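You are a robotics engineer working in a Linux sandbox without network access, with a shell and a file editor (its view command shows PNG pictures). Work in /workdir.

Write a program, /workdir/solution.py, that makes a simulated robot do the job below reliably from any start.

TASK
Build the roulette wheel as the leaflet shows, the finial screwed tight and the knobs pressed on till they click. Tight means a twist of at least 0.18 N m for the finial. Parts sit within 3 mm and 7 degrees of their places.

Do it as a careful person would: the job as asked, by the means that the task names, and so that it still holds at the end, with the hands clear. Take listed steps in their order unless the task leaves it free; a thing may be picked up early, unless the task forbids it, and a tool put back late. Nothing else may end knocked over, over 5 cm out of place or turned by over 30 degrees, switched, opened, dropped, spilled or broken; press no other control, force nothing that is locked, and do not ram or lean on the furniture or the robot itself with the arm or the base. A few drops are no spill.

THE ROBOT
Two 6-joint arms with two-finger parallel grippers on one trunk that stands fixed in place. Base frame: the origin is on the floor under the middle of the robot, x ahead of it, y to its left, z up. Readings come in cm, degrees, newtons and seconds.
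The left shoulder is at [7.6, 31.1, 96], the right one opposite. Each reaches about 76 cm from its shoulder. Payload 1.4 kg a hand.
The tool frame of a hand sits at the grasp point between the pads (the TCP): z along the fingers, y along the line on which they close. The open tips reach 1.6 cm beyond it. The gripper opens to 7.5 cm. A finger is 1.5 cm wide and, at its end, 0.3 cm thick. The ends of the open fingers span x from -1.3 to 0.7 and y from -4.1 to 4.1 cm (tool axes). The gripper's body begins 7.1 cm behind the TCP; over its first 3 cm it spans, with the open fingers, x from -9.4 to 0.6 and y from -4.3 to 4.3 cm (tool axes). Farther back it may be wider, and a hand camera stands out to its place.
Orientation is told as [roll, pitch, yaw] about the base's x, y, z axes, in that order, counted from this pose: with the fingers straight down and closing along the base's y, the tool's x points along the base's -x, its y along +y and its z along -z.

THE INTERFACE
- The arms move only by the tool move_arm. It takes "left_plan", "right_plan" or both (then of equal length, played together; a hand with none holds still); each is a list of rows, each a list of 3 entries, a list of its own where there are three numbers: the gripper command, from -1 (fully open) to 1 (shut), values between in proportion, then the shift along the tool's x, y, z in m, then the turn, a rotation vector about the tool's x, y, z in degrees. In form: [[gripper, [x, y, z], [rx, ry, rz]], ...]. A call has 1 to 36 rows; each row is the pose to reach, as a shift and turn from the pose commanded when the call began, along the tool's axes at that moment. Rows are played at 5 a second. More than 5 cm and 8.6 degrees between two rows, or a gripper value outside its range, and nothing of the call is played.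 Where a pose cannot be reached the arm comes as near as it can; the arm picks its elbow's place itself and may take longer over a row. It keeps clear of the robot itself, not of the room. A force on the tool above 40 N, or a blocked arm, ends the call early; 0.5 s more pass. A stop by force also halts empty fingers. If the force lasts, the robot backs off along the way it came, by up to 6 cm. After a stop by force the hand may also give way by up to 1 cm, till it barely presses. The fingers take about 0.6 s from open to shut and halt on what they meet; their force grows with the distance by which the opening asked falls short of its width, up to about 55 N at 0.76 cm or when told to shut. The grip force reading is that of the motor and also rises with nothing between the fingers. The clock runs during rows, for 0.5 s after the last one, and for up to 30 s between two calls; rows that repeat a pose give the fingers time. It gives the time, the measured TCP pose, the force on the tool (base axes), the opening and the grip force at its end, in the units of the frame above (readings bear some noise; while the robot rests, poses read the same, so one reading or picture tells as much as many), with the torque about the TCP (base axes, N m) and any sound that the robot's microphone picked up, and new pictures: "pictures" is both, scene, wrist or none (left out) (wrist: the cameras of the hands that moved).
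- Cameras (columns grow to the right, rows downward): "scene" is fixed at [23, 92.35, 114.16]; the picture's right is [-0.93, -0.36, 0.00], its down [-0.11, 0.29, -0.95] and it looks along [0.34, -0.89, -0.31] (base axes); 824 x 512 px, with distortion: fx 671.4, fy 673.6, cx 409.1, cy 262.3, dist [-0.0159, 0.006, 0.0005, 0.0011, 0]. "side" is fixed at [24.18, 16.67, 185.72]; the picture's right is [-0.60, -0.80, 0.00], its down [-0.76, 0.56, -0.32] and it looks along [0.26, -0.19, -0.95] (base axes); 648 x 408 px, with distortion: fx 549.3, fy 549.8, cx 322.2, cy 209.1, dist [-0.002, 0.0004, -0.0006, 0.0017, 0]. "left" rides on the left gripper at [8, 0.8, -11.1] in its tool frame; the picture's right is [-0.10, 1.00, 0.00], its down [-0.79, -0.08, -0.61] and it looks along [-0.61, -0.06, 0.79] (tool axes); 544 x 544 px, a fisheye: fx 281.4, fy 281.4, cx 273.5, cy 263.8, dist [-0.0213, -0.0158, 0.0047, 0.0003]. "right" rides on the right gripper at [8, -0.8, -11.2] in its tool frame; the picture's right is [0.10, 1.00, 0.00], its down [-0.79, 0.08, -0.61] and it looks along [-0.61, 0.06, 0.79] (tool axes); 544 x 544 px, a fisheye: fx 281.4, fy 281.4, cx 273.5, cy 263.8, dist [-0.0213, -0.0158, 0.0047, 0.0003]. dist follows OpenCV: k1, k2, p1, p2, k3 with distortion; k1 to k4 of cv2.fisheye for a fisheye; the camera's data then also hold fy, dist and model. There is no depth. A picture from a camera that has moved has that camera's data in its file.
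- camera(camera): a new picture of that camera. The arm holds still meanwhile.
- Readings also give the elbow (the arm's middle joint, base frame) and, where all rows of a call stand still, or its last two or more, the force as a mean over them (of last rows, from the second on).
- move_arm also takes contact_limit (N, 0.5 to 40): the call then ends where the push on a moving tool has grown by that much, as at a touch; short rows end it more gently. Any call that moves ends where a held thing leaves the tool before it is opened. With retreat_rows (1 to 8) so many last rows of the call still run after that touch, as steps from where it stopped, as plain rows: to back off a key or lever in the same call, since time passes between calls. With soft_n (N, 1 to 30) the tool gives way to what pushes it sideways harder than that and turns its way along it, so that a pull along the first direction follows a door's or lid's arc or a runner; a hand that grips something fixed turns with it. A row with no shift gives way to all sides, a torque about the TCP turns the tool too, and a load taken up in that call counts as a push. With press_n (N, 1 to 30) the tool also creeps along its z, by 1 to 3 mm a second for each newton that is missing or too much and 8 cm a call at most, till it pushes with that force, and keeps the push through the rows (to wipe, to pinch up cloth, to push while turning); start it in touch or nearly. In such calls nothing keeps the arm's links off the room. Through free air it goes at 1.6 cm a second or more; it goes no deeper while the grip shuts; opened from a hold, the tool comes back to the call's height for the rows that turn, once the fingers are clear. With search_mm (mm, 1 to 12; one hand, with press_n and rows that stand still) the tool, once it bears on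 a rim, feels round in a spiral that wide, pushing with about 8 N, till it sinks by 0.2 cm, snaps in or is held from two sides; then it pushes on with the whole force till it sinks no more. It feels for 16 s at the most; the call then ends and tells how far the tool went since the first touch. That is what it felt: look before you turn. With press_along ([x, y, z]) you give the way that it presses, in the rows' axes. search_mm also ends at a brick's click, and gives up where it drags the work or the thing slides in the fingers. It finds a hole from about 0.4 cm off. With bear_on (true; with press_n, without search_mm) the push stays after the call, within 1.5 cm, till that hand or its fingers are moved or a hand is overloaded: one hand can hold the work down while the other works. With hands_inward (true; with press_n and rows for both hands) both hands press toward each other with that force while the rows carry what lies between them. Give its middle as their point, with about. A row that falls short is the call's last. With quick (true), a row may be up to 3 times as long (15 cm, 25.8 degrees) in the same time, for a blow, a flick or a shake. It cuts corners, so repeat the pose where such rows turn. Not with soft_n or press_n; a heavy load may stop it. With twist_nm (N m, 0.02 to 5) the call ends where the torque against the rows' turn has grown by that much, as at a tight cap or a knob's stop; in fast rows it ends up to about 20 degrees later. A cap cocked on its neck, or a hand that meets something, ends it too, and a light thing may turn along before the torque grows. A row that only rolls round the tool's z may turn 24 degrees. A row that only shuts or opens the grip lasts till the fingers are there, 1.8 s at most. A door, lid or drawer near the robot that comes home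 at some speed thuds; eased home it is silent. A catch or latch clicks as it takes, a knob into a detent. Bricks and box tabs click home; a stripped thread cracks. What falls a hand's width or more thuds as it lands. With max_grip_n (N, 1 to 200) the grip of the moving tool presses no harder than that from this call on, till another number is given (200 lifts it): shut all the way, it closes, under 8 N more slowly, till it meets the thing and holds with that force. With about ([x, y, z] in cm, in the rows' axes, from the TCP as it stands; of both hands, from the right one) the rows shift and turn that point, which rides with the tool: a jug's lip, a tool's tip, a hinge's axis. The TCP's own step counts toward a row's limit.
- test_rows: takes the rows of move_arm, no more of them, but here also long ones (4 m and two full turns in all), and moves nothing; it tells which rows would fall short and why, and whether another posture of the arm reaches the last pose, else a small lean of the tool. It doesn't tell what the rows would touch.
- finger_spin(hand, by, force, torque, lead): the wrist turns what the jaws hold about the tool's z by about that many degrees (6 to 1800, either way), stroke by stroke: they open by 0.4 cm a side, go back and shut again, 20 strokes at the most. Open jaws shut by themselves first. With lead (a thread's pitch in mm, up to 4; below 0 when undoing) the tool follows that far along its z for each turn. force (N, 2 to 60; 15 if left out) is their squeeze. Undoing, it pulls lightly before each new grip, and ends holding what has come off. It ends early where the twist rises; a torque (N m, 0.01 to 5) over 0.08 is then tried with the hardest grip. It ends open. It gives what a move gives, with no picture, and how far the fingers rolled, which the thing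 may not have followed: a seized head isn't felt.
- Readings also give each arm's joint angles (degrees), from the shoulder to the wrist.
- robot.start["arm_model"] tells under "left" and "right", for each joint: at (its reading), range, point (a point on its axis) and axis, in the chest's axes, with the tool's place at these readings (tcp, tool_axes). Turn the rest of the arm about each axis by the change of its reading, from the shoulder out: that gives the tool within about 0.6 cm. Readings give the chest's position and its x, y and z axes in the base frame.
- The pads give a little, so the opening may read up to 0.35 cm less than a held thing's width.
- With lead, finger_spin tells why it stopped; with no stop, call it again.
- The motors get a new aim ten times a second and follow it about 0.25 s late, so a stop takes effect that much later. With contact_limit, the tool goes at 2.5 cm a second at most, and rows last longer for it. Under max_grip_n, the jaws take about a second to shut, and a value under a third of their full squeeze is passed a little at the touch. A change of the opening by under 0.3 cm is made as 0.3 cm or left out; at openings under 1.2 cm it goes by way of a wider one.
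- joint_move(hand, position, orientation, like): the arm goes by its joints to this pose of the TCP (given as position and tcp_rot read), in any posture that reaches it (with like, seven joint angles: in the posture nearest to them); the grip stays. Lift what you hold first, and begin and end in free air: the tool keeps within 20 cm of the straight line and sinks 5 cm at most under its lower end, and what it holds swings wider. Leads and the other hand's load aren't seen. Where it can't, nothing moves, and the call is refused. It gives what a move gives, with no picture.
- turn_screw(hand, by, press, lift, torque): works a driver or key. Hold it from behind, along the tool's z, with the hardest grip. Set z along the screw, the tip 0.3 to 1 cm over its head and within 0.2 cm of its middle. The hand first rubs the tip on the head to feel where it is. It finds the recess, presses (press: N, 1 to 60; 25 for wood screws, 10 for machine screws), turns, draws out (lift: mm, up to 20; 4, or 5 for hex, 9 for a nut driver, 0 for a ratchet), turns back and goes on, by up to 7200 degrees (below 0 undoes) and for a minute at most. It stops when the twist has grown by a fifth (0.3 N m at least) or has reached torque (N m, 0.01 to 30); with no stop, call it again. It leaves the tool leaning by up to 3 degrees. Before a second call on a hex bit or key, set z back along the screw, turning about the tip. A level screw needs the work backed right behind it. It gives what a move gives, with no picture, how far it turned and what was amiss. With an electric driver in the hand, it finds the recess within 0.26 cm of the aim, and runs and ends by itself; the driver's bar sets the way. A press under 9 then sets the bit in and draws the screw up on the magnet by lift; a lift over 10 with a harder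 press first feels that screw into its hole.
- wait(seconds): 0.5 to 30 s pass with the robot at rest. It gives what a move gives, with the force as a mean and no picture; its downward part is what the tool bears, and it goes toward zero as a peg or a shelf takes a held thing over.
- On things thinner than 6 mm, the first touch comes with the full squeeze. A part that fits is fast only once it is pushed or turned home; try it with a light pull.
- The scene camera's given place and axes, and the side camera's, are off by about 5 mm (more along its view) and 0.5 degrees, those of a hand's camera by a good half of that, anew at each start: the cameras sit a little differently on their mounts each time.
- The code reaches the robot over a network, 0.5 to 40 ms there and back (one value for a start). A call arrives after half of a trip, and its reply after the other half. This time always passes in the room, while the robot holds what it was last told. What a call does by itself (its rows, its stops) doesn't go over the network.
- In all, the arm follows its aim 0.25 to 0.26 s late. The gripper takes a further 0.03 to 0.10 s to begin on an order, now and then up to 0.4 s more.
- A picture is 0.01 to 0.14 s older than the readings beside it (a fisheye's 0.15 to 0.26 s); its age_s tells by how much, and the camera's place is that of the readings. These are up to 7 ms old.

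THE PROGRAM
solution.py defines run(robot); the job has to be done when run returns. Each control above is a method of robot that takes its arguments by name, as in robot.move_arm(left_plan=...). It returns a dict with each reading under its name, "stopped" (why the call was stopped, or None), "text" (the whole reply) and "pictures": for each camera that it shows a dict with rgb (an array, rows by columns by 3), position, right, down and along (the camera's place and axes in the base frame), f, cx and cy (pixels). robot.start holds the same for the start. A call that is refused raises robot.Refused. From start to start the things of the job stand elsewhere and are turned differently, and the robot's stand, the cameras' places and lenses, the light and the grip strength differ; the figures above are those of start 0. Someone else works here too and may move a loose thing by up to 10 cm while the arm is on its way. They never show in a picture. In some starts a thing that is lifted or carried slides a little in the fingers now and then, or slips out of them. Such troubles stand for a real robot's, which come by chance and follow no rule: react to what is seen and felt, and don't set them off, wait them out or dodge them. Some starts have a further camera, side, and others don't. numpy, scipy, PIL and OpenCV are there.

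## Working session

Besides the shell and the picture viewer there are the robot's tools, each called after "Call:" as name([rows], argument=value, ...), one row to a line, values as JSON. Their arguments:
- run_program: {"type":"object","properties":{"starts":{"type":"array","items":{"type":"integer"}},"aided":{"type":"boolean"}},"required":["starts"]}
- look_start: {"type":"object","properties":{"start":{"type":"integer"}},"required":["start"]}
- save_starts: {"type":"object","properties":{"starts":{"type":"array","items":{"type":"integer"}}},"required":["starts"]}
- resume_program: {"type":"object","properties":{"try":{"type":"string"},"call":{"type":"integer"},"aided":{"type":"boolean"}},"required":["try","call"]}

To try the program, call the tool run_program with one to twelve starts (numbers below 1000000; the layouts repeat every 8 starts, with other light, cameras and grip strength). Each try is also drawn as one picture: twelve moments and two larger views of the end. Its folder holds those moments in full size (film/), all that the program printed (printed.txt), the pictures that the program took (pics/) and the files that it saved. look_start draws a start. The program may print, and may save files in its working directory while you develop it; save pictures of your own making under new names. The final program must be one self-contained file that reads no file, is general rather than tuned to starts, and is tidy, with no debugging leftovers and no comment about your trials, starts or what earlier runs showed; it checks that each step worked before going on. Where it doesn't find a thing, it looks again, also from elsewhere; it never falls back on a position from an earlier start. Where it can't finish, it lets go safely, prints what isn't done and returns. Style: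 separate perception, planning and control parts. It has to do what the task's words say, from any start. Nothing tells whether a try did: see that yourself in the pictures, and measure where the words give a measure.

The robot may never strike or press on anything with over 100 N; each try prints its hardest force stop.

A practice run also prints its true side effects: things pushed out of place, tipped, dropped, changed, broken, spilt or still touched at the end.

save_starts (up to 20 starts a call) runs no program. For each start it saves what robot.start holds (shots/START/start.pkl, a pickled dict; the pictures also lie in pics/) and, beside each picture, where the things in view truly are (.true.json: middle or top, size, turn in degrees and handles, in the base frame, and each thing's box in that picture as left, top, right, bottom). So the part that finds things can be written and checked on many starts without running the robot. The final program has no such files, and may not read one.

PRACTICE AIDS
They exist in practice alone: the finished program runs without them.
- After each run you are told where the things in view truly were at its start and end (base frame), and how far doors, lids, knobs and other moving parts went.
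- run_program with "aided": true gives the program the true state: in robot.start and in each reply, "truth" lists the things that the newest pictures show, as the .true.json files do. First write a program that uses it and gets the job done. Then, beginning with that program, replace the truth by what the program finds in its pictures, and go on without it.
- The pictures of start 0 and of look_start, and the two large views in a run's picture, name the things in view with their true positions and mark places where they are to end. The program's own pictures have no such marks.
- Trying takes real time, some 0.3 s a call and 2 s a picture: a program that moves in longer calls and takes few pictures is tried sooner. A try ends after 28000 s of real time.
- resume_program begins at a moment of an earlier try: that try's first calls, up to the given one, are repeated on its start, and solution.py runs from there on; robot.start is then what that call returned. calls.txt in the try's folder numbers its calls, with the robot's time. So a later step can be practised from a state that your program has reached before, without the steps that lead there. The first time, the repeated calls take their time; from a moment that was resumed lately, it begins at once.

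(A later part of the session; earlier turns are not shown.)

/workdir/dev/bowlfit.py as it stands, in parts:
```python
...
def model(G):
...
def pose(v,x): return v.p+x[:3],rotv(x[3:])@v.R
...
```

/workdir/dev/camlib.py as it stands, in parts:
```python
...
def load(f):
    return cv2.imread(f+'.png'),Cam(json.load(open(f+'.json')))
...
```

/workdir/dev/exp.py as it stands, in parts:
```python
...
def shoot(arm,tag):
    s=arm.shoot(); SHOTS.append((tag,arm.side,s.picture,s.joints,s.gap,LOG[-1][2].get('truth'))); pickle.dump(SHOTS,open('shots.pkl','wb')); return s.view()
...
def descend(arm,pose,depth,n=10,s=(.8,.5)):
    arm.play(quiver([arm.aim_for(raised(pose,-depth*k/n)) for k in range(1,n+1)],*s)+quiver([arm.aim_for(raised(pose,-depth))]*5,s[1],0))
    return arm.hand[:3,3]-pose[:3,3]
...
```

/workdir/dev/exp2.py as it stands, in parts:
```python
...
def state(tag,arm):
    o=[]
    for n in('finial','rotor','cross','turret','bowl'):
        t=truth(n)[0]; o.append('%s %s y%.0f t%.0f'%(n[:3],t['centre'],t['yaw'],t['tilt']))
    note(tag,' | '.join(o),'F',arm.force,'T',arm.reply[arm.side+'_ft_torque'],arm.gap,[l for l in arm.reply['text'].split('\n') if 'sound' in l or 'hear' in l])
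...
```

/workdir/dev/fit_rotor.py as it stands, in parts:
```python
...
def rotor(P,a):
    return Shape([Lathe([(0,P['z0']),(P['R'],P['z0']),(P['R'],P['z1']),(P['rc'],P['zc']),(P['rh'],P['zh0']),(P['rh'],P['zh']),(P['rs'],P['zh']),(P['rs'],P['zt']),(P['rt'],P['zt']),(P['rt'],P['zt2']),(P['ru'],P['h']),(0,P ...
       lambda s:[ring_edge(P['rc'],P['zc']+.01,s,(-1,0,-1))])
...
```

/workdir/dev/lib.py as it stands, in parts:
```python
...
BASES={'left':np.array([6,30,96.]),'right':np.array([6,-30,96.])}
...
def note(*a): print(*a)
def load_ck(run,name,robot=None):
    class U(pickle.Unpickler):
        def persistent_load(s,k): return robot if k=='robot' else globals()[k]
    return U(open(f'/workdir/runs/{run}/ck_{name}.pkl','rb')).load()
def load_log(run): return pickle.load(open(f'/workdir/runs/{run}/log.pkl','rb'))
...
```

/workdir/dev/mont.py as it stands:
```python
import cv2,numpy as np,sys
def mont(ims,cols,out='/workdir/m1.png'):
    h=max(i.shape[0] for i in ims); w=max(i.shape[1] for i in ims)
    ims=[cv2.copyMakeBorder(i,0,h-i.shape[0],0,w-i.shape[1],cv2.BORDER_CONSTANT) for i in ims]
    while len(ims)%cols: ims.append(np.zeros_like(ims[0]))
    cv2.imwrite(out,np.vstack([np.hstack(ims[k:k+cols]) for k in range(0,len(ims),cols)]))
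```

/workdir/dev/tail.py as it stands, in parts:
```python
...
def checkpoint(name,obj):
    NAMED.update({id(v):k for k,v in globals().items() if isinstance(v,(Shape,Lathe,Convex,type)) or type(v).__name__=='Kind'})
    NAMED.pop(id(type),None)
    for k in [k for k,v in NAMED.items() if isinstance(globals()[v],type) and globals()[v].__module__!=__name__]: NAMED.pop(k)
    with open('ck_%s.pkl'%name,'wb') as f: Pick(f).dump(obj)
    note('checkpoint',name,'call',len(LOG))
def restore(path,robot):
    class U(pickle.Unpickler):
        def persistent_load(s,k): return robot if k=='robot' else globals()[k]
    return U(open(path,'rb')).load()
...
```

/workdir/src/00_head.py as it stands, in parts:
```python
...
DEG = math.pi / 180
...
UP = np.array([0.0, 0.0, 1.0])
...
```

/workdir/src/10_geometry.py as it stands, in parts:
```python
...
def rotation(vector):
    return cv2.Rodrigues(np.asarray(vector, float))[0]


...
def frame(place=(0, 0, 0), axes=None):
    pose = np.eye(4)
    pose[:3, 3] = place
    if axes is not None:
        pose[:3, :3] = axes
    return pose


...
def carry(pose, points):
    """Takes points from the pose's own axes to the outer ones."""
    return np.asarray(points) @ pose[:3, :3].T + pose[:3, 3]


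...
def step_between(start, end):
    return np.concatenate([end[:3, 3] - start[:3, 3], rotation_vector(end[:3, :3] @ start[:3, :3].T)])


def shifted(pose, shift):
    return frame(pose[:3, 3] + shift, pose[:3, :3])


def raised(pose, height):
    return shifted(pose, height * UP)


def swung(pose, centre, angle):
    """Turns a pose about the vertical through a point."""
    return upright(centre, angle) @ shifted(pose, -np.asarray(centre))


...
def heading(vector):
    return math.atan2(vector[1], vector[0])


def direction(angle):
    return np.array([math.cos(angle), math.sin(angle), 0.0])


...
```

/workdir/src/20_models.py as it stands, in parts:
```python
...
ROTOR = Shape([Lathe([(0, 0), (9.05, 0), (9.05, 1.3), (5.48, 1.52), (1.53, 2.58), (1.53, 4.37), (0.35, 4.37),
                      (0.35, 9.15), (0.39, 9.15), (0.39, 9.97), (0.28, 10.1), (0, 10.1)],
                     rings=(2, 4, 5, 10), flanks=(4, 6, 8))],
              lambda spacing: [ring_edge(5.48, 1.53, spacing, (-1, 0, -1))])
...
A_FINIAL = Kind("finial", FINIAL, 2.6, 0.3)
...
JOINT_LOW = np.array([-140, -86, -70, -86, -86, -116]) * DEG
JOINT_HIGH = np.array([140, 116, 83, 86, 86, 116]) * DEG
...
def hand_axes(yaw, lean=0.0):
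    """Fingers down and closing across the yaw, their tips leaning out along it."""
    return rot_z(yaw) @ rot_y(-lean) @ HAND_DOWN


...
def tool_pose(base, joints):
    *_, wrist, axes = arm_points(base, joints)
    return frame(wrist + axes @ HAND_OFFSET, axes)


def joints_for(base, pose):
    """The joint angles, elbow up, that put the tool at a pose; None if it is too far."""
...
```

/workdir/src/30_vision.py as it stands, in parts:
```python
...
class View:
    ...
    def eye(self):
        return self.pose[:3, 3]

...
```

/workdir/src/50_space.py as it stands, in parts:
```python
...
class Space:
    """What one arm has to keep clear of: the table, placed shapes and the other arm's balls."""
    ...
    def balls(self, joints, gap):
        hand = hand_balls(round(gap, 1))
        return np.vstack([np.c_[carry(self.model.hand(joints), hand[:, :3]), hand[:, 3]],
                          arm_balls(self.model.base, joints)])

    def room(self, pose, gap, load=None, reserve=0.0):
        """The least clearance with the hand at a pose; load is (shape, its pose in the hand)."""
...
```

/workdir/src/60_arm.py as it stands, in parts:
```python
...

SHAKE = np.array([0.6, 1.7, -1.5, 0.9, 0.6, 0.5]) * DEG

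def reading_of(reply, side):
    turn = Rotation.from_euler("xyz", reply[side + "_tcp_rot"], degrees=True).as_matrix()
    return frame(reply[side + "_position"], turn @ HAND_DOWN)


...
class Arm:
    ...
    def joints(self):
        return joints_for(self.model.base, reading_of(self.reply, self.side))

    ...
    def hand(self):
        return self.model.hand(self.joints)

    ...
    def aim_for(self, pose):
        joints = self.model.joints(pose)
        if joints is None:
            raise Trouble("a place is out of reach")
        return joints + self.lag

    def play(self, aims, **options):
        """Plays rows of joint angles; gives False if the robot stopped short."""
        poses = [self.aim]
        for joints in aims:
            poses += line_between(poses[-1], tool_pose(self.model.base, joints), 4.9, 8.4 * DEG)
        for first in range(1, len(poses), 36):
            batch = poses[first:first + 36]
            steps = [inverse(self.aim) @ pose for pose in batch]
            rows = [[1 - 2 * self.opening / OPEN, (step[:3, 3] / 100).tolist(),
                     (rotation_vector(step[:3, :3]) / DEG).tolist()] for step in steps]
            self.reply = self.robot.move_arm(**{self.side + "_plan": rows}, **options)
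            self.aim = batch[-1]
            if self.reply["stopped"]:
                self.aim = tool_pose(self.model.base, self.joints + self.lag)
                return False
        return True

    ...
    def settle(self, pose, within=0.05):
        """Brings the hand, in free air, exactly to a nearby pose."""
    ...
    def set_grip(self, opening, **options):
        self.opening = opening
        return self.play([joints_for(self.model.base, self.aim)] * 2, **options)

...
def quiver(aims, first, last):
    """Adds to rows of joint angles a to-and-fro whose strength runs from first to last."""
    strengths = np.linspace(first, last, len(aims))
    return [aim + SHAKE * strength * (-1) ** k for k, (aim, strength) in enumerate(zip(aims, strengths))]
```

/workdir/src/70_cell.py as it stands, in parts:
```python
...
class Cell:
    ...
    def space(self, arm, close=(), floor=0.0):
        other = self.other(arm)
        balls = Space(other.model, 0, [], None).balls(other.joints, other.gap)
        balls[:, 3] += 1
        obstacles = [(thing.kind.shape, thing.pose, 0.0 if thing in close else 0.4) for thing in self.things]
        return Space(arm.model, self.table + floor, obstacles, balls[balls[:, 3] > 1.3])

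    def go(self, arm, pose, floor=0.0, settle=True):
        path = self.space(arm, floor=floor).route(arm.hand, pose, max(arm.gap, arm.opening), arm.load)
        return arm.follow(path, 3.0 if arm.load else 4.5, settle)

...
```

```bash
cd /workdir/dev; cat >> exp2.py <<'E'
def xholder(c,arm,helper,H,ctr,span):
    """best (pose, stroke start)"""
    me=Space(arm.model,0,[],None); sp=c.space(helper); sp.obstacles=[(s,p,-.3 if s is ROTOR else m) for s,p,m in sp.obstacles]; sp.other_arm=np.array([[0,0,0,0.]])
    sweeps={}
    for a in range(-120,121,15):
        P=swung(H,ctr,a*DEG); j=arm.model.joints(P)
        if j is not None and (j>JOINT_LOW+.07).all() and (j<JOINT_HIGH-.07).all(): sweeps[a]=me.balls(j,4.)
    b0=heading(helper.model.base-c.rotor.pose[:3,3]); best=(-9,)
    for dphi in range(-45,46,15):
      for dy in range(-45,46,15):
        for lean in range(15,56,10):
            p=c.rotor.pose[:3,3]+7.8*direction(b0+dphi*DEG)+1.35*UP; ax=hand_axes(b0+math.pi+dy*DEG,lean*DEG); P=frame(p-ax@(.55,0,1.65),ax)
            r=sp.room(raised(P,.6),0.,reserve=4*DEG)
            if r<.5: continue
            B=sp.balls(helper.model.joints(P),0.)
            cl={a:(np.linalg.norm(B[:,None,:3]-S[:,:3],axis=2)-B[:,3:]-S[:,3]).min() for a,S in sweeps.items()}
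            for a in cl:
                if all(a-k in cl for k in range(0,span+1,15)):
                    s=min(cl[a-k] for k in range(0,span+1,15)); s=min(s,4)-.002*abs(a-span/2)-.01*lean
                    if s>best[0]: best=(s,P,a,(dphi,dy,lean))
    note('holder',best[0],best[2:]); return best[1:3]
E
cat exp.py exp2.py - <<'E' | ./build.sh
def main(robot):
    c,H,held,z=restore('../025_start18/ck_mid.pkl',robot); arm=c.arms[1]; left=c.arms[0]; K=A_FINIAL
    st,log=pickle.load(open('../025_start18/log.pkl','rb')); arm.reply=robot.start
    ctr=(H@held)[:3,3]; arm.aim=tool_pose(arm.model.base,arm.aim_for(raised(swung(H,ctr,60*DEG),-.84+.05))); z=-1.25
    P,a0=xholder(c,arm,left,raised(H,z),ctr,60); arm.set_grip(3.8); arm.settle(raised(swung(H,ctr,a0*DEG),z))
    left.opening=0; c.go(left,raised(P,2)); shoot(left,'holder'); 
    for d in(2.3,3,3.5): descend(left,raised(P,2),d); state('hold',left)
    arm.set_grip(0); checkpoint('held',(c,H,held,z,a0,P))
    for k in range(8):
        for x in range(15,61,15):
            arm.play([arm.aim_for(raised(swung(H,ctr,(a0-y)*DEG),z)) for y in(x-10,x-5,x,x,x)]); state('turn%d %d'%(k,x),arm)
            if abs(arm.reply['right_ft_torque'][2])>.15: note(arm.reply['left_force'],arm.reply['text'][-200:]); return
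        arm.set_grip(3.8); arm.play([arm.aim_for(raised(swung(H,ctr,(a0-y)*DEG),z)) for y in list(np.arange(52.5,-1,-7.5))+[0,0]]); arm.set_grip(0); checkpoint('k%d'%k,(c,H,held,z,a0,P))
E
```

```text
(no output)
```

Call:
resume_program(try="025_start18", call=328, aided=true)

```text
start 18: the program ran to its end; ended at 873 s after 66 calls; force stops 0; side effects: rw rotor is still touched; rw finial is still touched; picture: runs/026_start18/film.png
truly, at the start (base frame, cm): roulette bowl middle [34.1, -30.6, 76.8], turned -91.0 degrees; ball bearing middle [17.6, -7.4, 74.5], turned -86.0 degrees; roulette rotor middle [42.3, -59.8, 79.0], turned -89.0 degrees; turret middle [28.1, -7.8, 75.7], turned -94.0 degrees; handle cross middle [43.6, -6.9, 74.7], turned -18.0 degrees; ball deflector middle [22.8, -51.2, 76.0], turned -100.0 degrees; ball deflector middle [22.0, -55.7, 76.0], turned -100.0 degrees; ball deflector middle [21.2, -60.3, 76.0], turned -100.0 degrees; ball deflector middle [20.4, -64.8, 76.0], turned -100.0 degrees; ball deflector middle [27.7, -52.1, 76.0], turned -100.0 degrees; ball deflector middle [26.9, -56.6, 76.0], turned -100.0 degrees; ball deflector middle [26.1, -61.1, 76.0], turned -100.0 degrees; ball deflector middle [25.3, -65.7, 76.0], turned -100.0 degrees; finial middle [18.2, 0.9, 75.7], turned -86.0 degrees; handle knob middle [26.8, -12.2, 74.9], turned -75.0 degrees; handle knob middle [40.9, 8.2, 74.9], turned -94.0 degrees
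truly, at the end (base frame, cm): roulette bowl middle [34.2, -30.6, 76.8], turned -91.0 degrees; roulette rotor middle [34.2, -30.7, 81.1], turned 150.0 degrees; turret middle [34.1, -30.7, 82.1], turned 65.0 degrees; handle cross middle [34.1, -30.7, 84.5], turned 155.0 degrees; ball deflector middle [22.8, -51.2, 76.0], turned -100.0 degrees; ball deflector middle [22.0, -55.7, 76.0], turned -100.0 degrees; ball deflector middle [21.2, -60.3, 76.0], turned -100.0 degrees; ball deflector middle [20.4, -64.8, 76.0], turned -100.0 degrees; ball deflector middle [27.7, -52.1, 76.0], turned -100.0 degrees; ball deflector middle [26.9, -56.6, 76.0], turned -100.0 degrees; ball deflector middle [26.1, -61.1, 76.0], turned -100.0 degrees; ball deflector middle [25.3, -65.7, 76.0], turned -100.0 degrees; finial middle [34.2, -30.7, 86.7], turned 115.0 degrees; handle knob middle [26.8, -12.2, 74.9], turned -75.0 degrees; handle knob middle [40.9, 8.2, 74.9], turned -94.0 degrees; handle knob middle [22.5, -1.4, 74.9], turned -76.0 degrees
```

```bash
cd /workdir; cat runs/026*/notes.txt
```

```text
[0 90s] holder 3.04 (30, (-15, -15, 55))
[7 96s] hold fin [34.2, -30.6, 86.8] y-135 t0 | rot [34.2, -30.6, 81.0] y-88 t0 | cro [34.3, -30.6, 84.5] y-83 t0 | tur [34.2, -30.6, 82.1] y-174 t0 | bow [34.1, -30.6, 76.8] y-91 t0 F [0.1 2.7 0.9] T [0.0, -0.03, 0.01] 0.00 []
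[8 97s] hold fin [34.2, -30.6, 86.8] y-135 t0 | rot [34.2, -30.6, 81.0] y-88 t0 | cro [34.3, -30.6, 84.5] y-84 t0 | tur [34.2, -30.6, 82.1] y-174 t0 | bow [34.1, -30.6, 76.8] y-91 t0 F [-0.1  0.8  0.5] T [0.03, 0.04, -0.01] 0.00 []
[9 98s] hold fin [34.2, -30.6, 86.8] y-135 t0 | rot [34.2, -30.6, 81.0] y-88 t0 | cro [34.3, -30.6, 84.5] y-84 t0 | tur [34.2, -30.6, 82.1] y-174 t0 | bow [34.1, -30.6, 76.8] y-91 t0 F [-2.1  0.8  1.4] T [-0.03, -0.05, 0.04] 0.00 []
[10 99s] checkpoint held call 10
[11 101s] turn0 15 fin [34.1, -30.5, 86.8] y-149 t0 | rot [34.1, -30.5, 81.0] y-90 t0 | cro [34.2, -30.6, 84.5] y-86 t0 | tur [34.2, -30.6, 82.1] y-176 t0 | bow [34.1, -30.6, 76.8] y-91 t0 F [-2.79  0.24  0.09] T [0.02, 0.01, 0.03] 2.49 []
[12 102s] turn0 30 fin [34.1, -30.6, 86.8] y-164 t0 | rot [34.1, -30.6, 81.0] y-95 t0 | cro [34.2, -30.6, 84.5] y-91 t0 | tur [34.2, -30.6, 82.1] y179 t0 | bow [34.1, -30.6, 76.8] y-91 t0 F [-2.19  0.29 -0.12] T [0.03, 0.01, 0.05] 2.49 []
[13 104s] turn0 45 fin [34.1, -30.6, 86.8] y-179 t0 | rot [34.1, -30.6, 81.0] y-96 t0 | cro [34.2, -30.6, 84.5] y-91 t0 | tur [34.2, -30.6, 82.1] y179 t0 | bow [34.1, -30.6, 76.8] y-91 t0 F [-3.16  0.47  0.65] T [0.0, 0.01, 0.05] 2.49 []
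[14 106s] turn0 60 fin [34.1, -30.6, 86.8] y166 t0 | rot [34.1, -30.6, 81.0] y-96 t0 | cro [34.2, -30.6, 84.5] y-91 t0 | tur [34.2, -30.6, 82.1] y179 t0 | bow [34.1, -30.6, 76.8] y-91 t0 F [-2.29  0.56  0.12] T [-0.06, -0.03, 0.06] 2.49 []
[17 109s] checkpoint k0 call 17
[18 111s] turn1 15 fin [34.2, -30.6, 86.8] y152 t0 | rot [34.2, -30.6, 81.1] y-100 t0 | cro [34.3, -30.7, 84.5] y-95 t0 | tur [34.3, -30.7, 82.1] y175 t0 | bow [34.1, -30.6, 76.8] y-91 t0 F [-0.96  0.38  0.05] T [-0.06, 0.0, 0.05] 2.41 []
[19 112s] turn1 30 fin [34.2, -30.6, 86.8] y137 t0 | rot [34.2, -30.6, 81.1] y-101 t0 | cro [34.3, -30.7, 84.5] y-97 t0 | tur [34.2, -30.7, 82.1] y173 t0 | bow [34.1, -30.6, 76.8] y-91 t0 F [-1.42  0.47  0.15] T [-0.08, -0.04, 0.05] 2.41 []
[20 113s] turn1 45 fin [34.2, -30.6, 86.8] y122 t0 | rot [34.2, -30.6, 81.1] y-102 t0 | cro [34.2, -30.7, 84.5] y-97 t0 | tur [34.2, -30.7, 82.1] y173 t0 | bow [34.1, -30.6, 76.8] y-91 t0 F [-0.51  0.57  0.47] T [-0.08, 0.02, 0.07] 2.41 []
[21 115s] turn1 60 fin [34.2, -30.6, 86.8] y107 t0 | rot [34.2, -30.6, 81.1] y-102 t0 | cro [34.2, -30.7, 84.5] y-98 t0 | tur [34.2, -30.7, 82.1] y172 t0 | bow [34.1, -30.6, 76.8] y-91 t0 F [-3.15  0.89 -0.01] T [-0.04, -0.02, 0.07] 2.41 []
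[24 116s] checkpoint k1 call 24
[25 118s] turn2 15 fin [34.2, -30.6, 86.8] y94 t0 | rot [34.2, -30.6, 81.1] y-111 t0 | cro [34.3, -30.6, 84.5] y-107 t0 | tur [34.2, -30.6, 82.1] y163 t0 | bow [34.1, -30.6, 76.8] y-91 t0 F [-0.65  0.68 -0.16] T [-0.05, -0.01, 0.0] 2.46 []
[26 119s] turn2 30 fin [34.2, -30.6, 86.8] y78 t0 | rot [34.2, -30.6, 81.1] y-116 t0 | cro [34.3, -30.6, 84.5] y-111 t0 | tur [34.2, -30.6, 82.1] y159 t0 | bow [34.1, -30.6, 76.8] y-91 t0 F [-0.51 -0.04  0.16] T [-0.04, 0.0, 0.03] 2.46 []
[27 120s] turn2 45 fin [34.2, -30.6, 86.8] y64 t0 | rot [34.2, -30.6, 81.0] y-116 t0 | cro [34.3, -30.6, 84.5] y-112 t0 | tur [34.2, -30.6, 82.1] y158 t0 | bow [34.1, -30.6, 76.8] y-91 t0 F [-0.72  0.35 -0.11] T [-0.04, -0.05, 0.06] 2.46 []
[28 122s] turn2 60 fin [34.2, -30.6, 86.8] y48 t0 | rot [34.2, -30.6, 81.1] y-116 t0 | cro [34.3, -30.6, 84.5] y-112 t0 | tur [34.2, -30.7, 82.1] y158 t0 | bow [34.1, -30.6, 76.8] y-91 t0 F [-0.78  0.42  0.26] T [-0.05, -0.07, 0.06] 2.46 []
[31 124s] checkpoint k2 call 31
[32 125s] turn3 15 fin [34.2, -30.6, 86.8] y35 t0 | rot [34.2, -30.6, 81.0] y-121 t0 | cro [34.2, -30.6, 84.5] y-116 t0 | tur [34.2, -30.7, 82.1] y154 t0 | bow [34.1, -30.6, 76.8] y-91 t0 F [0.04 0.21 0.06] T [-0.03, 0.01, 0.06] 2.49 []
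[33 127s] turn3 30 fin [34.2, -30.6, 86.8] y20 t0 | rot [34.2, -30.6, 81.0] y-128 t0 | cro [34.2, -30.7, 84.5] y-123 t0 | tur [34.2, -30.7, 82.1] y147 t0 | bow [34.1, -30.6, 76.8] y-91 t0 F [-1.38  0.76  0.38] T [-0.04, -0.01, 0.07] 2.49 []
[34 128s] turn3 45 fin [34.2, -30.6, 86.8] y5 t0 | rot [34.2, -30.6, 81.0] y-128 t0 | cro [34.2, -30.7, 84.5] y-124 t0 | tur [34.2, -30.7, 82.1] y146 t0 | bow [34.1, -30.6, 76.8] y-91 t0 F [-0.43  0.29 -0.17] T [-0.02, 0.0, 0.07] 2.49 []
[35 130s] turn3 60 fin [34.2, -30.6, 86.7] y-10 t0 | rot [34.2, -30.6, 81.0] y-128 t0 | cro [34.2, -30.7, 84.5] y-124 t0 | tur [34.2, -30.7, 82.1] y146 t0 | bow [34.1, -30.6, 76.8] y-91 t0 F [-0.28  1.21  0.13] T [-0.12, 0.0, 0.03] 2.49 []
[38 133s] checkpoint k3 call 38
[39 134s] turn4 15 fin [34.2, -30.6, 86.7] y-24 t0 | rot [34.2, -30.6, 81.0] y-134 t0 | cro [34.2, -30.7, 84.5] y-130 t0 | tur [34.2, -30.7, 82.1] y140 t0 | bow [34.1, -30.6, 76.8] y-91 t0 F [ 1.22  0.38 -0.11] T [-0.05, 0.03, 0.07] 2.44 []
[40 136s] turn4 30 fin [34.2, -30.6, 86.7] y-39 t0 | rot [34.2, -30.6, 81.0] y-140 t0 | cro [34.1, -30.7, 84.5] y-136 t0 | tur [34.2, -30.7, 82.1] y134 t0 | bow [34.1, -30.6, 76.8] y-91 t0 F [-1.68 -0.03  0.07] T [0.0, -0.02, 0.07] 2.44 []
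[41 137s] turn4 45 fin [34.1, -30.6, 86.7] y-54 t0 | rot [34.1, -30.6, 81.0] y-143 t0 | cro [34.1, -30.6, 84.5] y-139 t0 | tur [34.1, -30.7, 82.1] y131 t0 | bow [34.1, -30.6, 76.8] y-91 t0 F [-1.53  0.14  0.2 ] T [0.07, -0.05, 0.08] 2.44 []
[42 139s] turn4 60 fin [34.2, -30.6, 86.7] y-69 t0 | rot [34.1, -30.6, 81.0] y-144 t0 | cro [34.1, -30.6, 84.5] y-140 t0 | tur [34.1, -30.6, 82.1] y130 t0 | bow [34.1, -30.6, 76.8] y-91 t0 F [-1.21  1.    0.17] T [-0.1, -0.09, 0.03] 2.44 []
[45 142s] checkpoint k4 call 45
[46 144s] turn5 15 fin [34.2, -30.6, 86.7] y-82 t0 | rot [34.2, -30.6, 81.1] y-150 t0 | cro [34.2, -30.6, 84.5] y-146 t0 | tur [34.2, -30.6, 82.1] y124 t0 | bow [34.2, -30.6, 76.8] y-91 t0 F [ 1.54  0.46 -0.17] T [-0.02, -0.01, 0.05] 2.44 []
[47 145s] turn5 30 fin [34.2, -30.5, 86.7] y-98 t0 | rot [34.2, -30.5, 81.0] y-155 t0 | cro [34.1, -30.6, 84.5] y-150 t0 | tur [34.2, -30.6, 82.1] y120 t0 | bow [34.2, -30.6, 76.8] y-91 t0 F [-1.32  0.81 -0.14] T [-0.01, 0.03, 0.06] 2.44 []
[48 147s] turn5 45 fin [34.2, -30.6, 86.7] y-112 t0 | rot [34.2, -30.6, 81.0] y-155 t0 | cro [34.1, -30.6, 84.5] y-150 t0 | tur [34.2, -30.6, 82.1] y120 t0 | bow [34.2, -30.6, 76.8] y-91 t0 F [-2.16  0.49 -0.14] T [-0.02, -0.03, 0.04] 2.44 []
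[49 148s] turn5 60 fin [34.2, -30.6, 86.7] y-128 t0 | rot [34.2, -30.6, 81.1] y-155 t0 | cro [34.1, -30.6, 84.5] y-151 t0 | tur [34.1, -30.6, 82.1] y119 t0 | bow [34.2, -30.6, 76.8] y-91 t0 F [-2.39  0.83  0.11] T [-0.13, -0.03, 0.01] 2.44 []
[52 152s] checkpoint k5 call 52
[53 153s] turn6 15 fin [34.2, -30.6, 86.7] y-141 t0 | rot [34.2, -30.6, 81.0] y-159 t0 | cro [34.1, -30.6, 84.5] y-155 t0 | tur [34.2, -30.6, 82.1] y115 t0 | bow [34.2, -30.6, 76.8] y-91 t0 F [0.06 0.27 0.35] T [-0.03, -0.01, 0.05] 2.49 []
[54 155s] turn6 30 fin [34.2, -30.6, 86.7] y-156 t0 | rot [34.2, -30.6, 81.0] y-160 t0 | cro [34.1, -30.6, 84.5] y-156 t0 | tur [34.1, -30.6, 82.1] y114 t0 | bow [34.2, -30.6, 76.8] y-91 t0 F [-2.78  0.32 -0.13] T [-0.03, -0.07, 0.03] 2.49 []
[55 156s] turn6 45 fin [34.2, -30.6, 86.7] y-171 t0 | rot [34.2, -30.6, 81.0] y-161 t0 | cro [34.1, -30.6, 84.5] y-156 t0 | tur [34.1, -30.6, 82.1] y114 t0 | bow [34.2, -30.6, 76.8] y-91 t0 F [-2.35  0.79  0.05] T [-0.05, -0.14, 0.05] 2.49 []
[56 158s] turn6 60 fin [34.2, -30.5, 86.7] y174 t0 | rot [34.2, -30.6, 81.0] y-161 t0 | cro [34.1, -30.6, 84.5] y-156 t0 | tur [34.1, -30.6, 82.1] y114 t0 | bow [34.2, -30.6, 76.8] y-91 t0 F [-3.2   0.39 -0.12] T [0.03, -0.07, 0.07] 2.49 []
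[59 161s] checkpoint k6 call 59
[60 163s] turn7 15 fin [34.2, -30.6, 86.7] y161 t0 | rot [34.2, -30.6, 81.1] y-170 t0 | cro [34.2, -30.6, 84.5] y-166 t0 | tur [34.2, -30.6, 82.1] y104 t0 | bow [34.2, -30.6, 76.8] y-91 t0 F [ 1.06  0.2  -0.13] T [-0.02, 0.0, 0.04] 2.46 []
[61 164s] turn7 30 fin [34.2, -30.6, 86.7] y146 t0 | rot [34.2, -30.6, 81.0] y177 t0 | cro [34.1, -30.6, 84.5] y-179 t0 | tur [34.1, -30.7, 82.1] y91 t0 | bow [34.2, -30.6, 76.8] y-91 t0 F [ 0.76  0.68 -0.06] T [-0.11, 0.07, 0.05] 2.46 []
[62 166s] turn7 45 fin [34.2, -30.6, 86.7] y131 t0 | rot [34.2, -30.6, 81.0] y164 t0 | cro [34.1, -30.7, 84.5] y169 t0 | tur [34.1, -30.7, 82.1] y79 t0 | bow [34.2, -30.6, 76.8] y-91 t0 F [-0.92  0.33  0.03] T [-0.09, 0.0, 0.06] 2.46 []
[63 167s] turn7 60 fin [34.2, -30.7, 86.7] y115 t0 | rot [34.2, -30.7, 81.0] y150 t0 | cro [34.1, -30.7, 84.5] y155 t0 | tur [34.1, -30.7, 82.1] y65 t0 | bow [34.2, -30.6, 76.8] y-91 t0 F [-0.45  0.72  0.32] T [-0.11, -0.01, 0.08] 2.46 []
[66 171s] checkpoint k7 call 66
```

```bash
cd /workdir/dev; cat > stiff.py <<'E'
from lib import *
def jac(base,q):
    P=tool_pose(base,q); return np.array([step_between(P,tool_pose(base,q+1e-5*e))/1e-5*[.01,.01,.01,1,1,1] for e in np.eye(6)]).T
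def track(run,side,aim0):
    st,log=load_log(run); aim=aim0; out=[]
    for n,kw,r in log:
        if n!='move_arm': continue
        pl=kw.get(side+'_plan')
        if pl: aim=aim@frame(np.array(pl[-1][1])*100,rotation(np.array(pl[-1][2])*DEG))
        q=joints_for(BASES[side],reading_of(r,side)); qa=joints_for(BASES[side],aim)
        W=np.r_[r.get(side+'_mean force',r[side+'_force']),r[side+'_ft_torque']]
        out.append((bool(pl),(qa-q)/DEG,jac(BASES[side],q).T@W,W,q/DEG))
    return out
E
python - <<'E'
from stiff import *
c,*_=load_ck('025_start18','mid')
for o in track('026_start18','left',c.arms[0].aim)[2:16]: print(*o)
c=load_ck('019_start18','rotor')
for o in track('020_start18','right',c.arms[1].aim):
    if o[3][2]>5: print(*o)
E
```

```text
False [ 0.17 -0.13  0.16  0.01 -0.2   0.14] [0.29 0.01 0.03 0.   0.18 0.05] [-0.8   0.8  -0.1   0.   -0.01  0.  ] [42.09  5.44  8.69 75.28 -1.1   0.29]
False [ 0.17 -0.13  0.16  0.01 -0.2   0.14] [-0.27 -0.13 -0.02  0.11 -0.14  0.01] [ 0.3  -0.9   0.5   0.01  0.   -0.05] [42.09  5.44  8.69 75.28 -1.1   0.29]
True [-0.1  -0.13 -0.22 -0.13  0.03 -0.19] [-0.24  0.44  0.68  0.36 -0.07 -0.02] [-1.2   1.3  -0.3   0.01 -0.03  0.01] [-57.16  49.61  -0.02  -8.82 -18.37  12.2 ]
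True [-0.05  0.37  0.03 -0.17  0.03 -0.06] [ 0.81 -0.14  0.41  0.25  0.17  0.04] [ 0.1   2.7   0.9   0.   -0.03  0.01] [-57.37  51.99  -0.61 -11.89 -18.4   11.93]
True [ 0.06  0.53 -0.2  -0.18 -0.16  0.06] [ 0.16 -0.1   0.12  0.1  -0.   -0.02] [-0.1   0.8   0.5   0.03  0.04 -0.01] [-57.49  52.81  -0.39 -12.87 -18.21  11.81]
True [-0.08  0.77 -0.17  0.34  0.04 -0.06] [-0.82 -0.51  0.07  0.06 -0.27 -0.07] [-2.1   0.8   1.4  -0.03 -0.05  0.04] [-57.35  53.29  -0.47 -14.07 -18.4   11.93]
False [ 0.02  0.7  -0.11  0.35  0.04 -0.06] [-0.25 -0.32  0.4   0.23 -0.17 -0.05] [-1.68  2.19  1.34 -0.06 -0.02  0.01] [-57.45  53.36  -0.52 -14.08 -18.41  11.93]
False [ 0.02  0.7  -0.11  0.35  0.04 -0.06] [-0.13 -0.35  0.37  0.21 -0.16 -0.03] [-1.45  2.31  1.38 -0.07 -0.02 -0.02] [-57.45  53.36  -0.52 -14.08 -18.41  11.93]
False [ 0.03  0.68 -0.08  0.34  0.03 -0.06] [-0.17 -0.32  0.4   0.22 -0.14 -0.04] [-1.6   2.28  1.32 -0.07 -0.04  0.02] [-57.45  53.37  -0.55 -14.07 -18.4   11.93]
False [ 0.02  0.68 -0.06  0.32  0.04 -0.06] [-0.2  -0.27  0.44  0.27 -0.15 -0.05] [-1.59  2.22  1.33 -0.01 -0.01  0.  ] [-57.44  53.38  -0.57 -14.06 -18.41  11.93]
False [ 0.02  0.68 -0.06  0.32  0.04 -0.06] [-0.06 -0.4   0.28  0.19 -0.1  -0.05] [-1.23  2.    1.45 -0.01  0.    0.02] [-57.44  53.38  -0.57 -14.06 -18.41  11.93]
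False [ 0.02  0.66 -0.03  0.31  0.04 -0.06] [-0.07 -0.44  0.24  0.16 -0.1  -0.01] [-1.16  1.96  1.48  0.   -0.03 -0.01] [-57.45  53.4   -0.6  -14.04 -18.4   11.93]
False [ 0.01  0.65 -0.01  0.3   0.04 -0.07] [-0.   -0.32  0.33  0.21 -0.1  -0.03] [-1.11  2.09  1.32 -0.01  0.   -0.01] [-57.44  53.4   -0.62 -14.03 -18.41  11.94]
False [-0.    0.62  0.05  0.59  0.   -0.05] [-0.19 -0.29  0.37  0.2  -0.1   0.01] [-1.53  2.07  1.2  -0.03 -0.09  0.02] [-57.42  53.43  -0.69 -14.32 -18.37  11.92]
True [-0.02  1.3   0.68 -2.13 -0.05 -0.09] [-0.23 -1.86 -1.04  0.37 -0.19 -0.01] [-1.3  -0.7   7.6  -0.1  -0.03 -0.02] [-2.08 14.22 33.7  34.47  2.16 -2.66]
True [-0.05  1.39  0.83 -2.21  0.11 -0.16] [ 0.17 -1.72 -1.17  0.29  0.12  0.02] [-0.8   0.6   7.    0.    0.03  0.01] [-1.71 10.31 31.35 40.    1.64 -2.28]
```

```bash
cd /workdir; python - <<'E'
s=open('src/60_arm.py').read()
s=s.replace('''SHAKE = np.array''','''STIFFNESS = np.array([80, 80, 80, 10, 10, 10.0])
SHAKE = np.array''')
s=s.replace('''    def play(self, aims''','''    def strain(self, pose, force, point, twist=0.0):
        """The give of the joints when the hand, at a pose, pushes on a point and twists about the vertical."""
        joints = self.model.joints(pose)
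        start = self.model.hand(joints)
        slopes = np.array([step_between(start, self.model.hand(joints + 1e-5 * axis)) for axis in np.eye(6)]) * 1e5
        torque = np.cross(point - pose[:3, 3], force) / 100 + twist * UP
        return slopes @ np.r_[np.asarray(force) / 100, torque] / STIFFNESS

    def play(self, aims''')
open('src/60_arm.py','w').write(s)
E
cd dev; cat exp.py exp2.py - <<'E' | ./build.sh
def main(robot):
    c,H,held,z,a0,P=restore('../026_start18/ck_k7.pkl',robot); arm=c.arms[1]; left=c.arms[0]; left.reply=robot.start
    ctr=(H@held)[:3,3]; note(left.hand[:3,3]-P[:3,3])
    for F in(3,6,8):
        Q=shifted(P,(0,0,left.hand[2,3]-P[2,3])); q=left.aim_for(Q)+left.strain(Q,-F*UP,carry(Q,(.55,0,1.65)))
        q0=joints_for(left.model.base,left.aim); left.play(list(np.linspace(q0,q,4))[1:]+quiver([q]*4,.5,0)); state('hold',left); note(step_between(P,left.hand)*[1,1,1,57,57,57])
    arm.reply=left.reply; checkpoint('held',(c,H,held,z,a0,P))
    for x in range(3,64,3):
        G=raised(swung(H,ctr,(a0-x)*DEG),z); arm.play([arm.aim_for(G)]*3); state('turn %d'%x,arm); note('   lag',step_between(G,arm.hand)*[1,1,1,57,57,57],arm.reply['left_force'],[k for k in arm.reply if 'sound' in k or 'hear' in k])
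    note(arm.reply['text'][-300:])
E
```

```text
(no output)
```

Call:
resume_program(try="026_start18", call=394, aided=true)

```text
start 18: the program ran to its end; ended at 903 s after 24 calls; force stops 0; side effects: rw rotor is still touched; rw finial is still touched; picture: runs/027_start18/film.png
truly, at the start (base frame, cm): roulette bowl middle [34.1, -30.6, 76.8], turned -91.0 degrees; ball bearing middle [17.6, -7.4, 74.5], turned -86.0 degrees; roulette rotor middle [42.3, -59.8, 79.0], turned -89.0 degrees; turret middle [28.1, -7.8, 75.7], turned -94.0 degrees; handle cross middle [43.6, -6.9, 74.7], turned -18.0 degrees; ball deflector middle [22.8, -51.2, 76.0], turned -100.0 degrees; ball deflector middle [22.0, -55.7, 76.0], turned -100.0 degrees; ball deflector middle [21.2, -60.3, 76.0], turned -100.0 degrees; ball deflector middle [20.4, -64.8, 76.0], turned -100.0 degrees; ball deflector middle [27.7, -52.1, 76.0], turned -100.0 degrees; ball deflector middle [26.9, -56.6, 76.0], turned -100.0 degrees; ball deflector middle [26.1, -61.1, 76.0], turned -100.0 degrees; ball deflector middle [25.3, -65.7, 76.0], turned -100.0 degrees; finial middle [18.2, 0.9, 75.7], turned -86.0 degrees; handle knob middle [26.8, -12.2, 74.9], turned -75.0 degrees; handle knob middle [40.9, 8.2, 74.9], turned -94.0 degrees
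truly, at the end (base frame, cm): roulette bowl middle [34.2, -30.6, 76.8], turned -91.0 degrees; roulette rotor middle [34.1, -30.4, 81.1], turned 116.0 degrees; turret middle [34.0, -30.4, 82.1], turned 30.0 degrees; handle cross middle [34.0, -30.2, 84.5], turned 119.0 degrees; ball deflector middle [22.8, -51.2, 76.0], turned -100.0 degrees; ball deflector middle [22.0, -55.7, 76.0], turned -100.0 degrees; ball deflector middle [21.2, -60.3, 76.0], turned -100.0 degrees; ball deflector middle [20.4, -64.8, 76.0], turned -100.0 degrees; ball deflector middle [27.7, -52.1, 76.0], turned -100.0 degrees; ball deflector middle [26.9, -56.6, 76.0], turned -100.0 degrees; ball deflector middle [26.1, -61.1, 76.0], turned -100.0 degrees; ball deflector middle [25.3, -65.7, 76.0], turned -100.0 degrees; finial middle [34.1, -30.2, 86.7], turned 56.0 degrees; handle knob middle [26.8, -12.2, 74.9], turned -75.0 degrees; handle knob middle [40.9, 8.2, 74.9], turned -94.0 degrees; handle knob middle [22.5, -1.4, 74.9], turned -76.0 degrees
```

```bash
cd /workdir; cat runs/027*/notes.txt | sed 's/| cro.*bow \[[^]]*\]//'
```

```text
[0 88s] [ 0.31 -0.64 -0.41]
[1 90s] hold fin [34.2, -30.7, 86.7] y115 t0 | rot [34.2, -30.7, 81.0] y150 t0  y-91 t0 F [ 2.  -1.9  1.4] T [-0.12, -0.08, -0.02] 0.00 []
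[1 90s] [ 0.07 -0.27 -0.43 -0.5  -0.34  0.09]
[2 92s] hold fin [34.2, -30.7, 86.7] y116 t0 | rot [34.2, -30.7, 81.0] y151 t0  y-91 t0 F [-2.4  3.2  5.4] T [-0.14, -0.1, 0.03] 0.00 []
[2 92s] [ 0.04 -0.13 -0.6  -0.04 -0.11  0.24]
[3 94s] hold fin [34.2, -30.6, 86.7] y116 t0 | rot [34.2, -30.6, 81.0] y151 t0  y-91 t0 F [-0.8  1.   7.2] T [-0.14, -0.1, -0.03] 0.00 []
[3 94s] [ 0.01 -0.04 -0.7  -0.06 -0.05  0.35]
[3 94s] checkpoint held call 3
[4 95s] turn 3 fin [34.2, -30.6, 86.7] y114 t0 | rot [34.2, -30.6, 81.1] y150 t1  y-91 t0 F [2.88 0.42 0.24] T [-0.18, -0.07, 0.06] 2.41 []
[4 95s]    lag [ 0.09  0.04 -0.06  0.25  0.18  0.68] [-1.1, 0.5, 6.9] []
[5 96s] turn 6 fin [34.2, -30.5, 86.7] y111 t1 | rot [34.1, -30.6, 81.1] y147 t1  y-91 t0 F [0.61 0.52 0.05] T [-0.18, -0.04, 0.03] 2.41 []
[5 96s]    lag [ 0.09  0.09 -0.05  0.17  0.19  0.66] [-0.9, 0.8, 7.1] []
[6 97s] turn 9 fin [34.2, -30.5, 86.7] y108 t1 | rot [34.1, -30.6, 81.1] y146 t1  y-91 t0 F [2.4  1.49 0.31] T [-0.21, -0.05, 0.09] 2.41 []
[6 97s]    lag [ 0.07  0.09 -0.04  0.09  0.23  0.95] [-1.3, 0.7, 7.8] []
[7 98s] turn 12 fin [34.2, -30.4, 86.7] y106 t1 | rot [34.1, -30.5, 81.1] y145 t1  y-91 t0 F [ 2.41  1.65 -0.11] T [-0.2, -0.09, 0.08] 2.41 []
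[7 98s]    lag [ 0.07  0.12 -0.04  0.05  0.18  1.24] [-0.3, 1.5, 7.3] []
[8 99s] turn 15 fin [34.2, -30.4, 86.7] y103 t1 | rot [34.1, -30.5, 81.1] y143 t1  y-91 t0 F [2.48 1.41 0.09] T [-0.22, -0.09, 0.09] 2.41 []
[8 99s]    lag [ 0.08  0.15 -0.05 -0.08  0.11  1.31] [0.3, 0.8, 7.1] []
[9 100s] turn 18 fin [34.1, -30.4, 86.7] y100 t1 | rot [34.1, -30.5, 81.1] y142 t1  y-91 t0 F [-1.22  1.71  0.13] T [-0.21, -0.12, 0.11] 2.41 []
[9 100s]    lag [ 0.06  0.16 -0.04 -0.12  0.09  1.5 ] [-1.5, 0.1, 7.2] []
[10 101s] turn 21 fin [34.1, -30.3, 86.7] y97 t1 | rot [34.1, -30.5, 81.1] y139 t1  y-91 t0 F [-0.86  1.63  0.14] T [-0.21, -0.12, 0.08] 2.41 []
[10 101s]    lag [ 0.05  0.18 -0.05 -0.16  0.15  1.29] [0.3, 1.3, 6.8] []
[11 102s] turn 24 fin [34.1, -30.3, 86.7] y94 t1 | rot [34.1, -30.5, 81.1] y136 t2  y-91 t0 F [-0.71  1.2   0.12] T [-0.24, -0.1, 0.11] 2.41 []
[11 102s]    lag [ 0.03  0.19 -0.04 -0.09  0.15  1.5 ] [-0.6, 0.7, 7.2] []
[12 103s] turn 27 fin [34.1, -30.3, 86.7] y91 t1 | rot [34.1, -30.5, 81.1] y134 t2  y-91 t0 F [-2.53  2.   -0.23] T [-0.2, -0.09, 0.13] 2.41 []
[12 103s]    lag [ 0.02  0.19 -0.04 -0.11  0.14  1.5 ] [0.8, 0.7, 7.0] []
[13 103s] turn 30 fin [34.1, -30.3, 86.7] y88 t1 | rot [34.1, -30.5, 81.1] y134 t2  y-91 t0 F [-2.19  1.83 -0.22] T [-0.21, -0.1, 0.16] 2.41 []
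[13 103s]    lag [ 0.01  0.18 -0.05  0.07  0.13  1.53] [-0.5, 0.5, 7.1] []
[14 104s] turn 33 fin [34.1, -30.4, 86.7] y85 t1 | rot [34.1, -30.5, 81.1] y133 t1  y-91 t0 F [-2.68  1.73  0.05] T [-0.19, -0.09, 0.16] 2.41 []
[14 104s]    lag [ 0.01  0.17 -0.04  0.16  0.12  1.54] [0.4, 1.4, 6.8] []
[15 105s] turn 36 fin [34.1, -30.3, 86.7] y83 t1 | rot [34.1, -30.5, 81.1] y133 t2  y-91 t0 F [-2.18  1.9   0.2 ] T [-0.22, -0.04, 0.12] 2.41 []
[15 105s]    lag [ 0.01  0.17 -0.05  0.23  0.    1.75] [-0.1, 0.1, 7.0] []
[16 106s] turn 39 fin [34.1, -30.3, 86.7] y80 t2 | rot [34.1, -30.5, 81.1] y132 t2  y-91 t0 F [ 0.15  1.44 -0.38] T [-0.17, 0.0, 0.19] 2.41 []
[16 106s]    lag [-0.02  0.21 -0.02  0.23 -0.02  1.65] [0.1, 0.0, 6.9] []
[17 107s] turn 42 fin [34.1, -30.3, 86.7] y77 t2 | rot [34.1, -30.5, 81.1] y131 t2  y-91 t0 F [-0.42  1.35  0.38] T [-0.16, -0.07, 0.22] 2.41 []
[17 107s]    lag [-0.01  0.23 -0.02  0.13 -0.01  1.74] [1.1, -0.5, 6.7] []
[18 108s] turn 45 fin [34.1, -30.3, 86.7] y74 t2 | rot [34.1, -30.5, 81.1] y129 t2  y-91 t0 F [-0.06  2.21  0.13] T [-0.18, -0.04, 0.24] 2.41 []
[18 108s]    lag [-0.01  0.22 -0.02  0.31 -0.04  2.07] [0.8, 0.0, 7.4] []
[19 109s] turn 48 fin [34.1, -30.3, 86.7] y72 t2 | rot [34.1, -30.5, 81.1] y128 t2  y-91 t0 F [-0.75  1.55 -0.02] T [-0.14, -0.06, 0.22] 2.41 []
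[19 109s]    lag [ 0.03  0.25 -0.02  0.1  -0.09  2.14] [1.4, -1.2, 7.6] []
[20 110s] turn 51 fin [34.1, -30.2, 86.7] y69 t2 | rot [34.1, -30.5, 81.1] y127 t2  y-91 t0 F [-0.06  1.05  0.36] T [-0.09, -0.07, 0.24] 2.41 []
[20 110s]    lag [ 0.04  0.26 -0.02  0.2  -0.11  2.26] [1.6, -0.5, 7.4] []
[21 110s] turn 54 fin [34.1, -30.2, 86.7] y67 t2 | rot [34.1, -30.5, 81.1] y126 t2  y-91 t0 F [-0.34  1.    0.51] T [-0.12, -0.05, 0.23] 2.41 []
[21 110s]    lag [ 0.05  0.27 -0.03  0.17 -0.2   2.46] [0.9, -0.2, 6.4] []
[22 111s] turn 57 fin [34.1, -30.2, 86.7] y63 t2 | rot [34.1, -30.5, 81.1] y122 t2  y-91 t0 F [-0.31  1.15  0.38] T [-0.12, -0.09, 0.15] 2.41 []
[22 111s]    lag [ 0.06  0.25 -0.02  0.21 -0.22  1.58] [1.1, 0.3, 6.0] []
[23 112s] turn 60 fin [34.1, -30.2, 86.7] y59 t2 | rot [34.1, -30.5, 81.1] y119 t2  y-91 t0 F [-1.74  1.42  0.04] T [-0.19, -0.06, 0.14] 2.41 []
[23 112s]    lag [ 0.03  0.26 -0.02  0.37 -0.19  1.4 ] [0.9, 0.8, 5.8] []
[24 113s] turn 63 fin [34.1, -30.2, 86.7] y56 t2 | rot [34.1, -30.4, 81.1] y116 t2  y-91 t0 F [-1.1   1.44  0.37] T [-0.21, -0.07, 0.13] 2.41 []
[24 113s]    lag [ 0.02  0.27 -0.02  0.32 -0.14  1.3 ] [1.0, -0.3, 7.4] []
[24 113s] 
right_grasp_force: 53.5
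right_joint angles: [-2.9, 9.6, 0.0, 119.3, 44.9, 92.8, 27.9]
right_elbow: [12.39, -30.28, 121.99]
right joints allow a turn about the tool's z of: [90.0, -160.0]
chest position: [-0.0, 0.03, 96.0]
chest axes: [[1.0, 0.0, 0.0001], [0.0, 1.0, -0.0001], [-0.0001, 0.0001, 1.0]]
```

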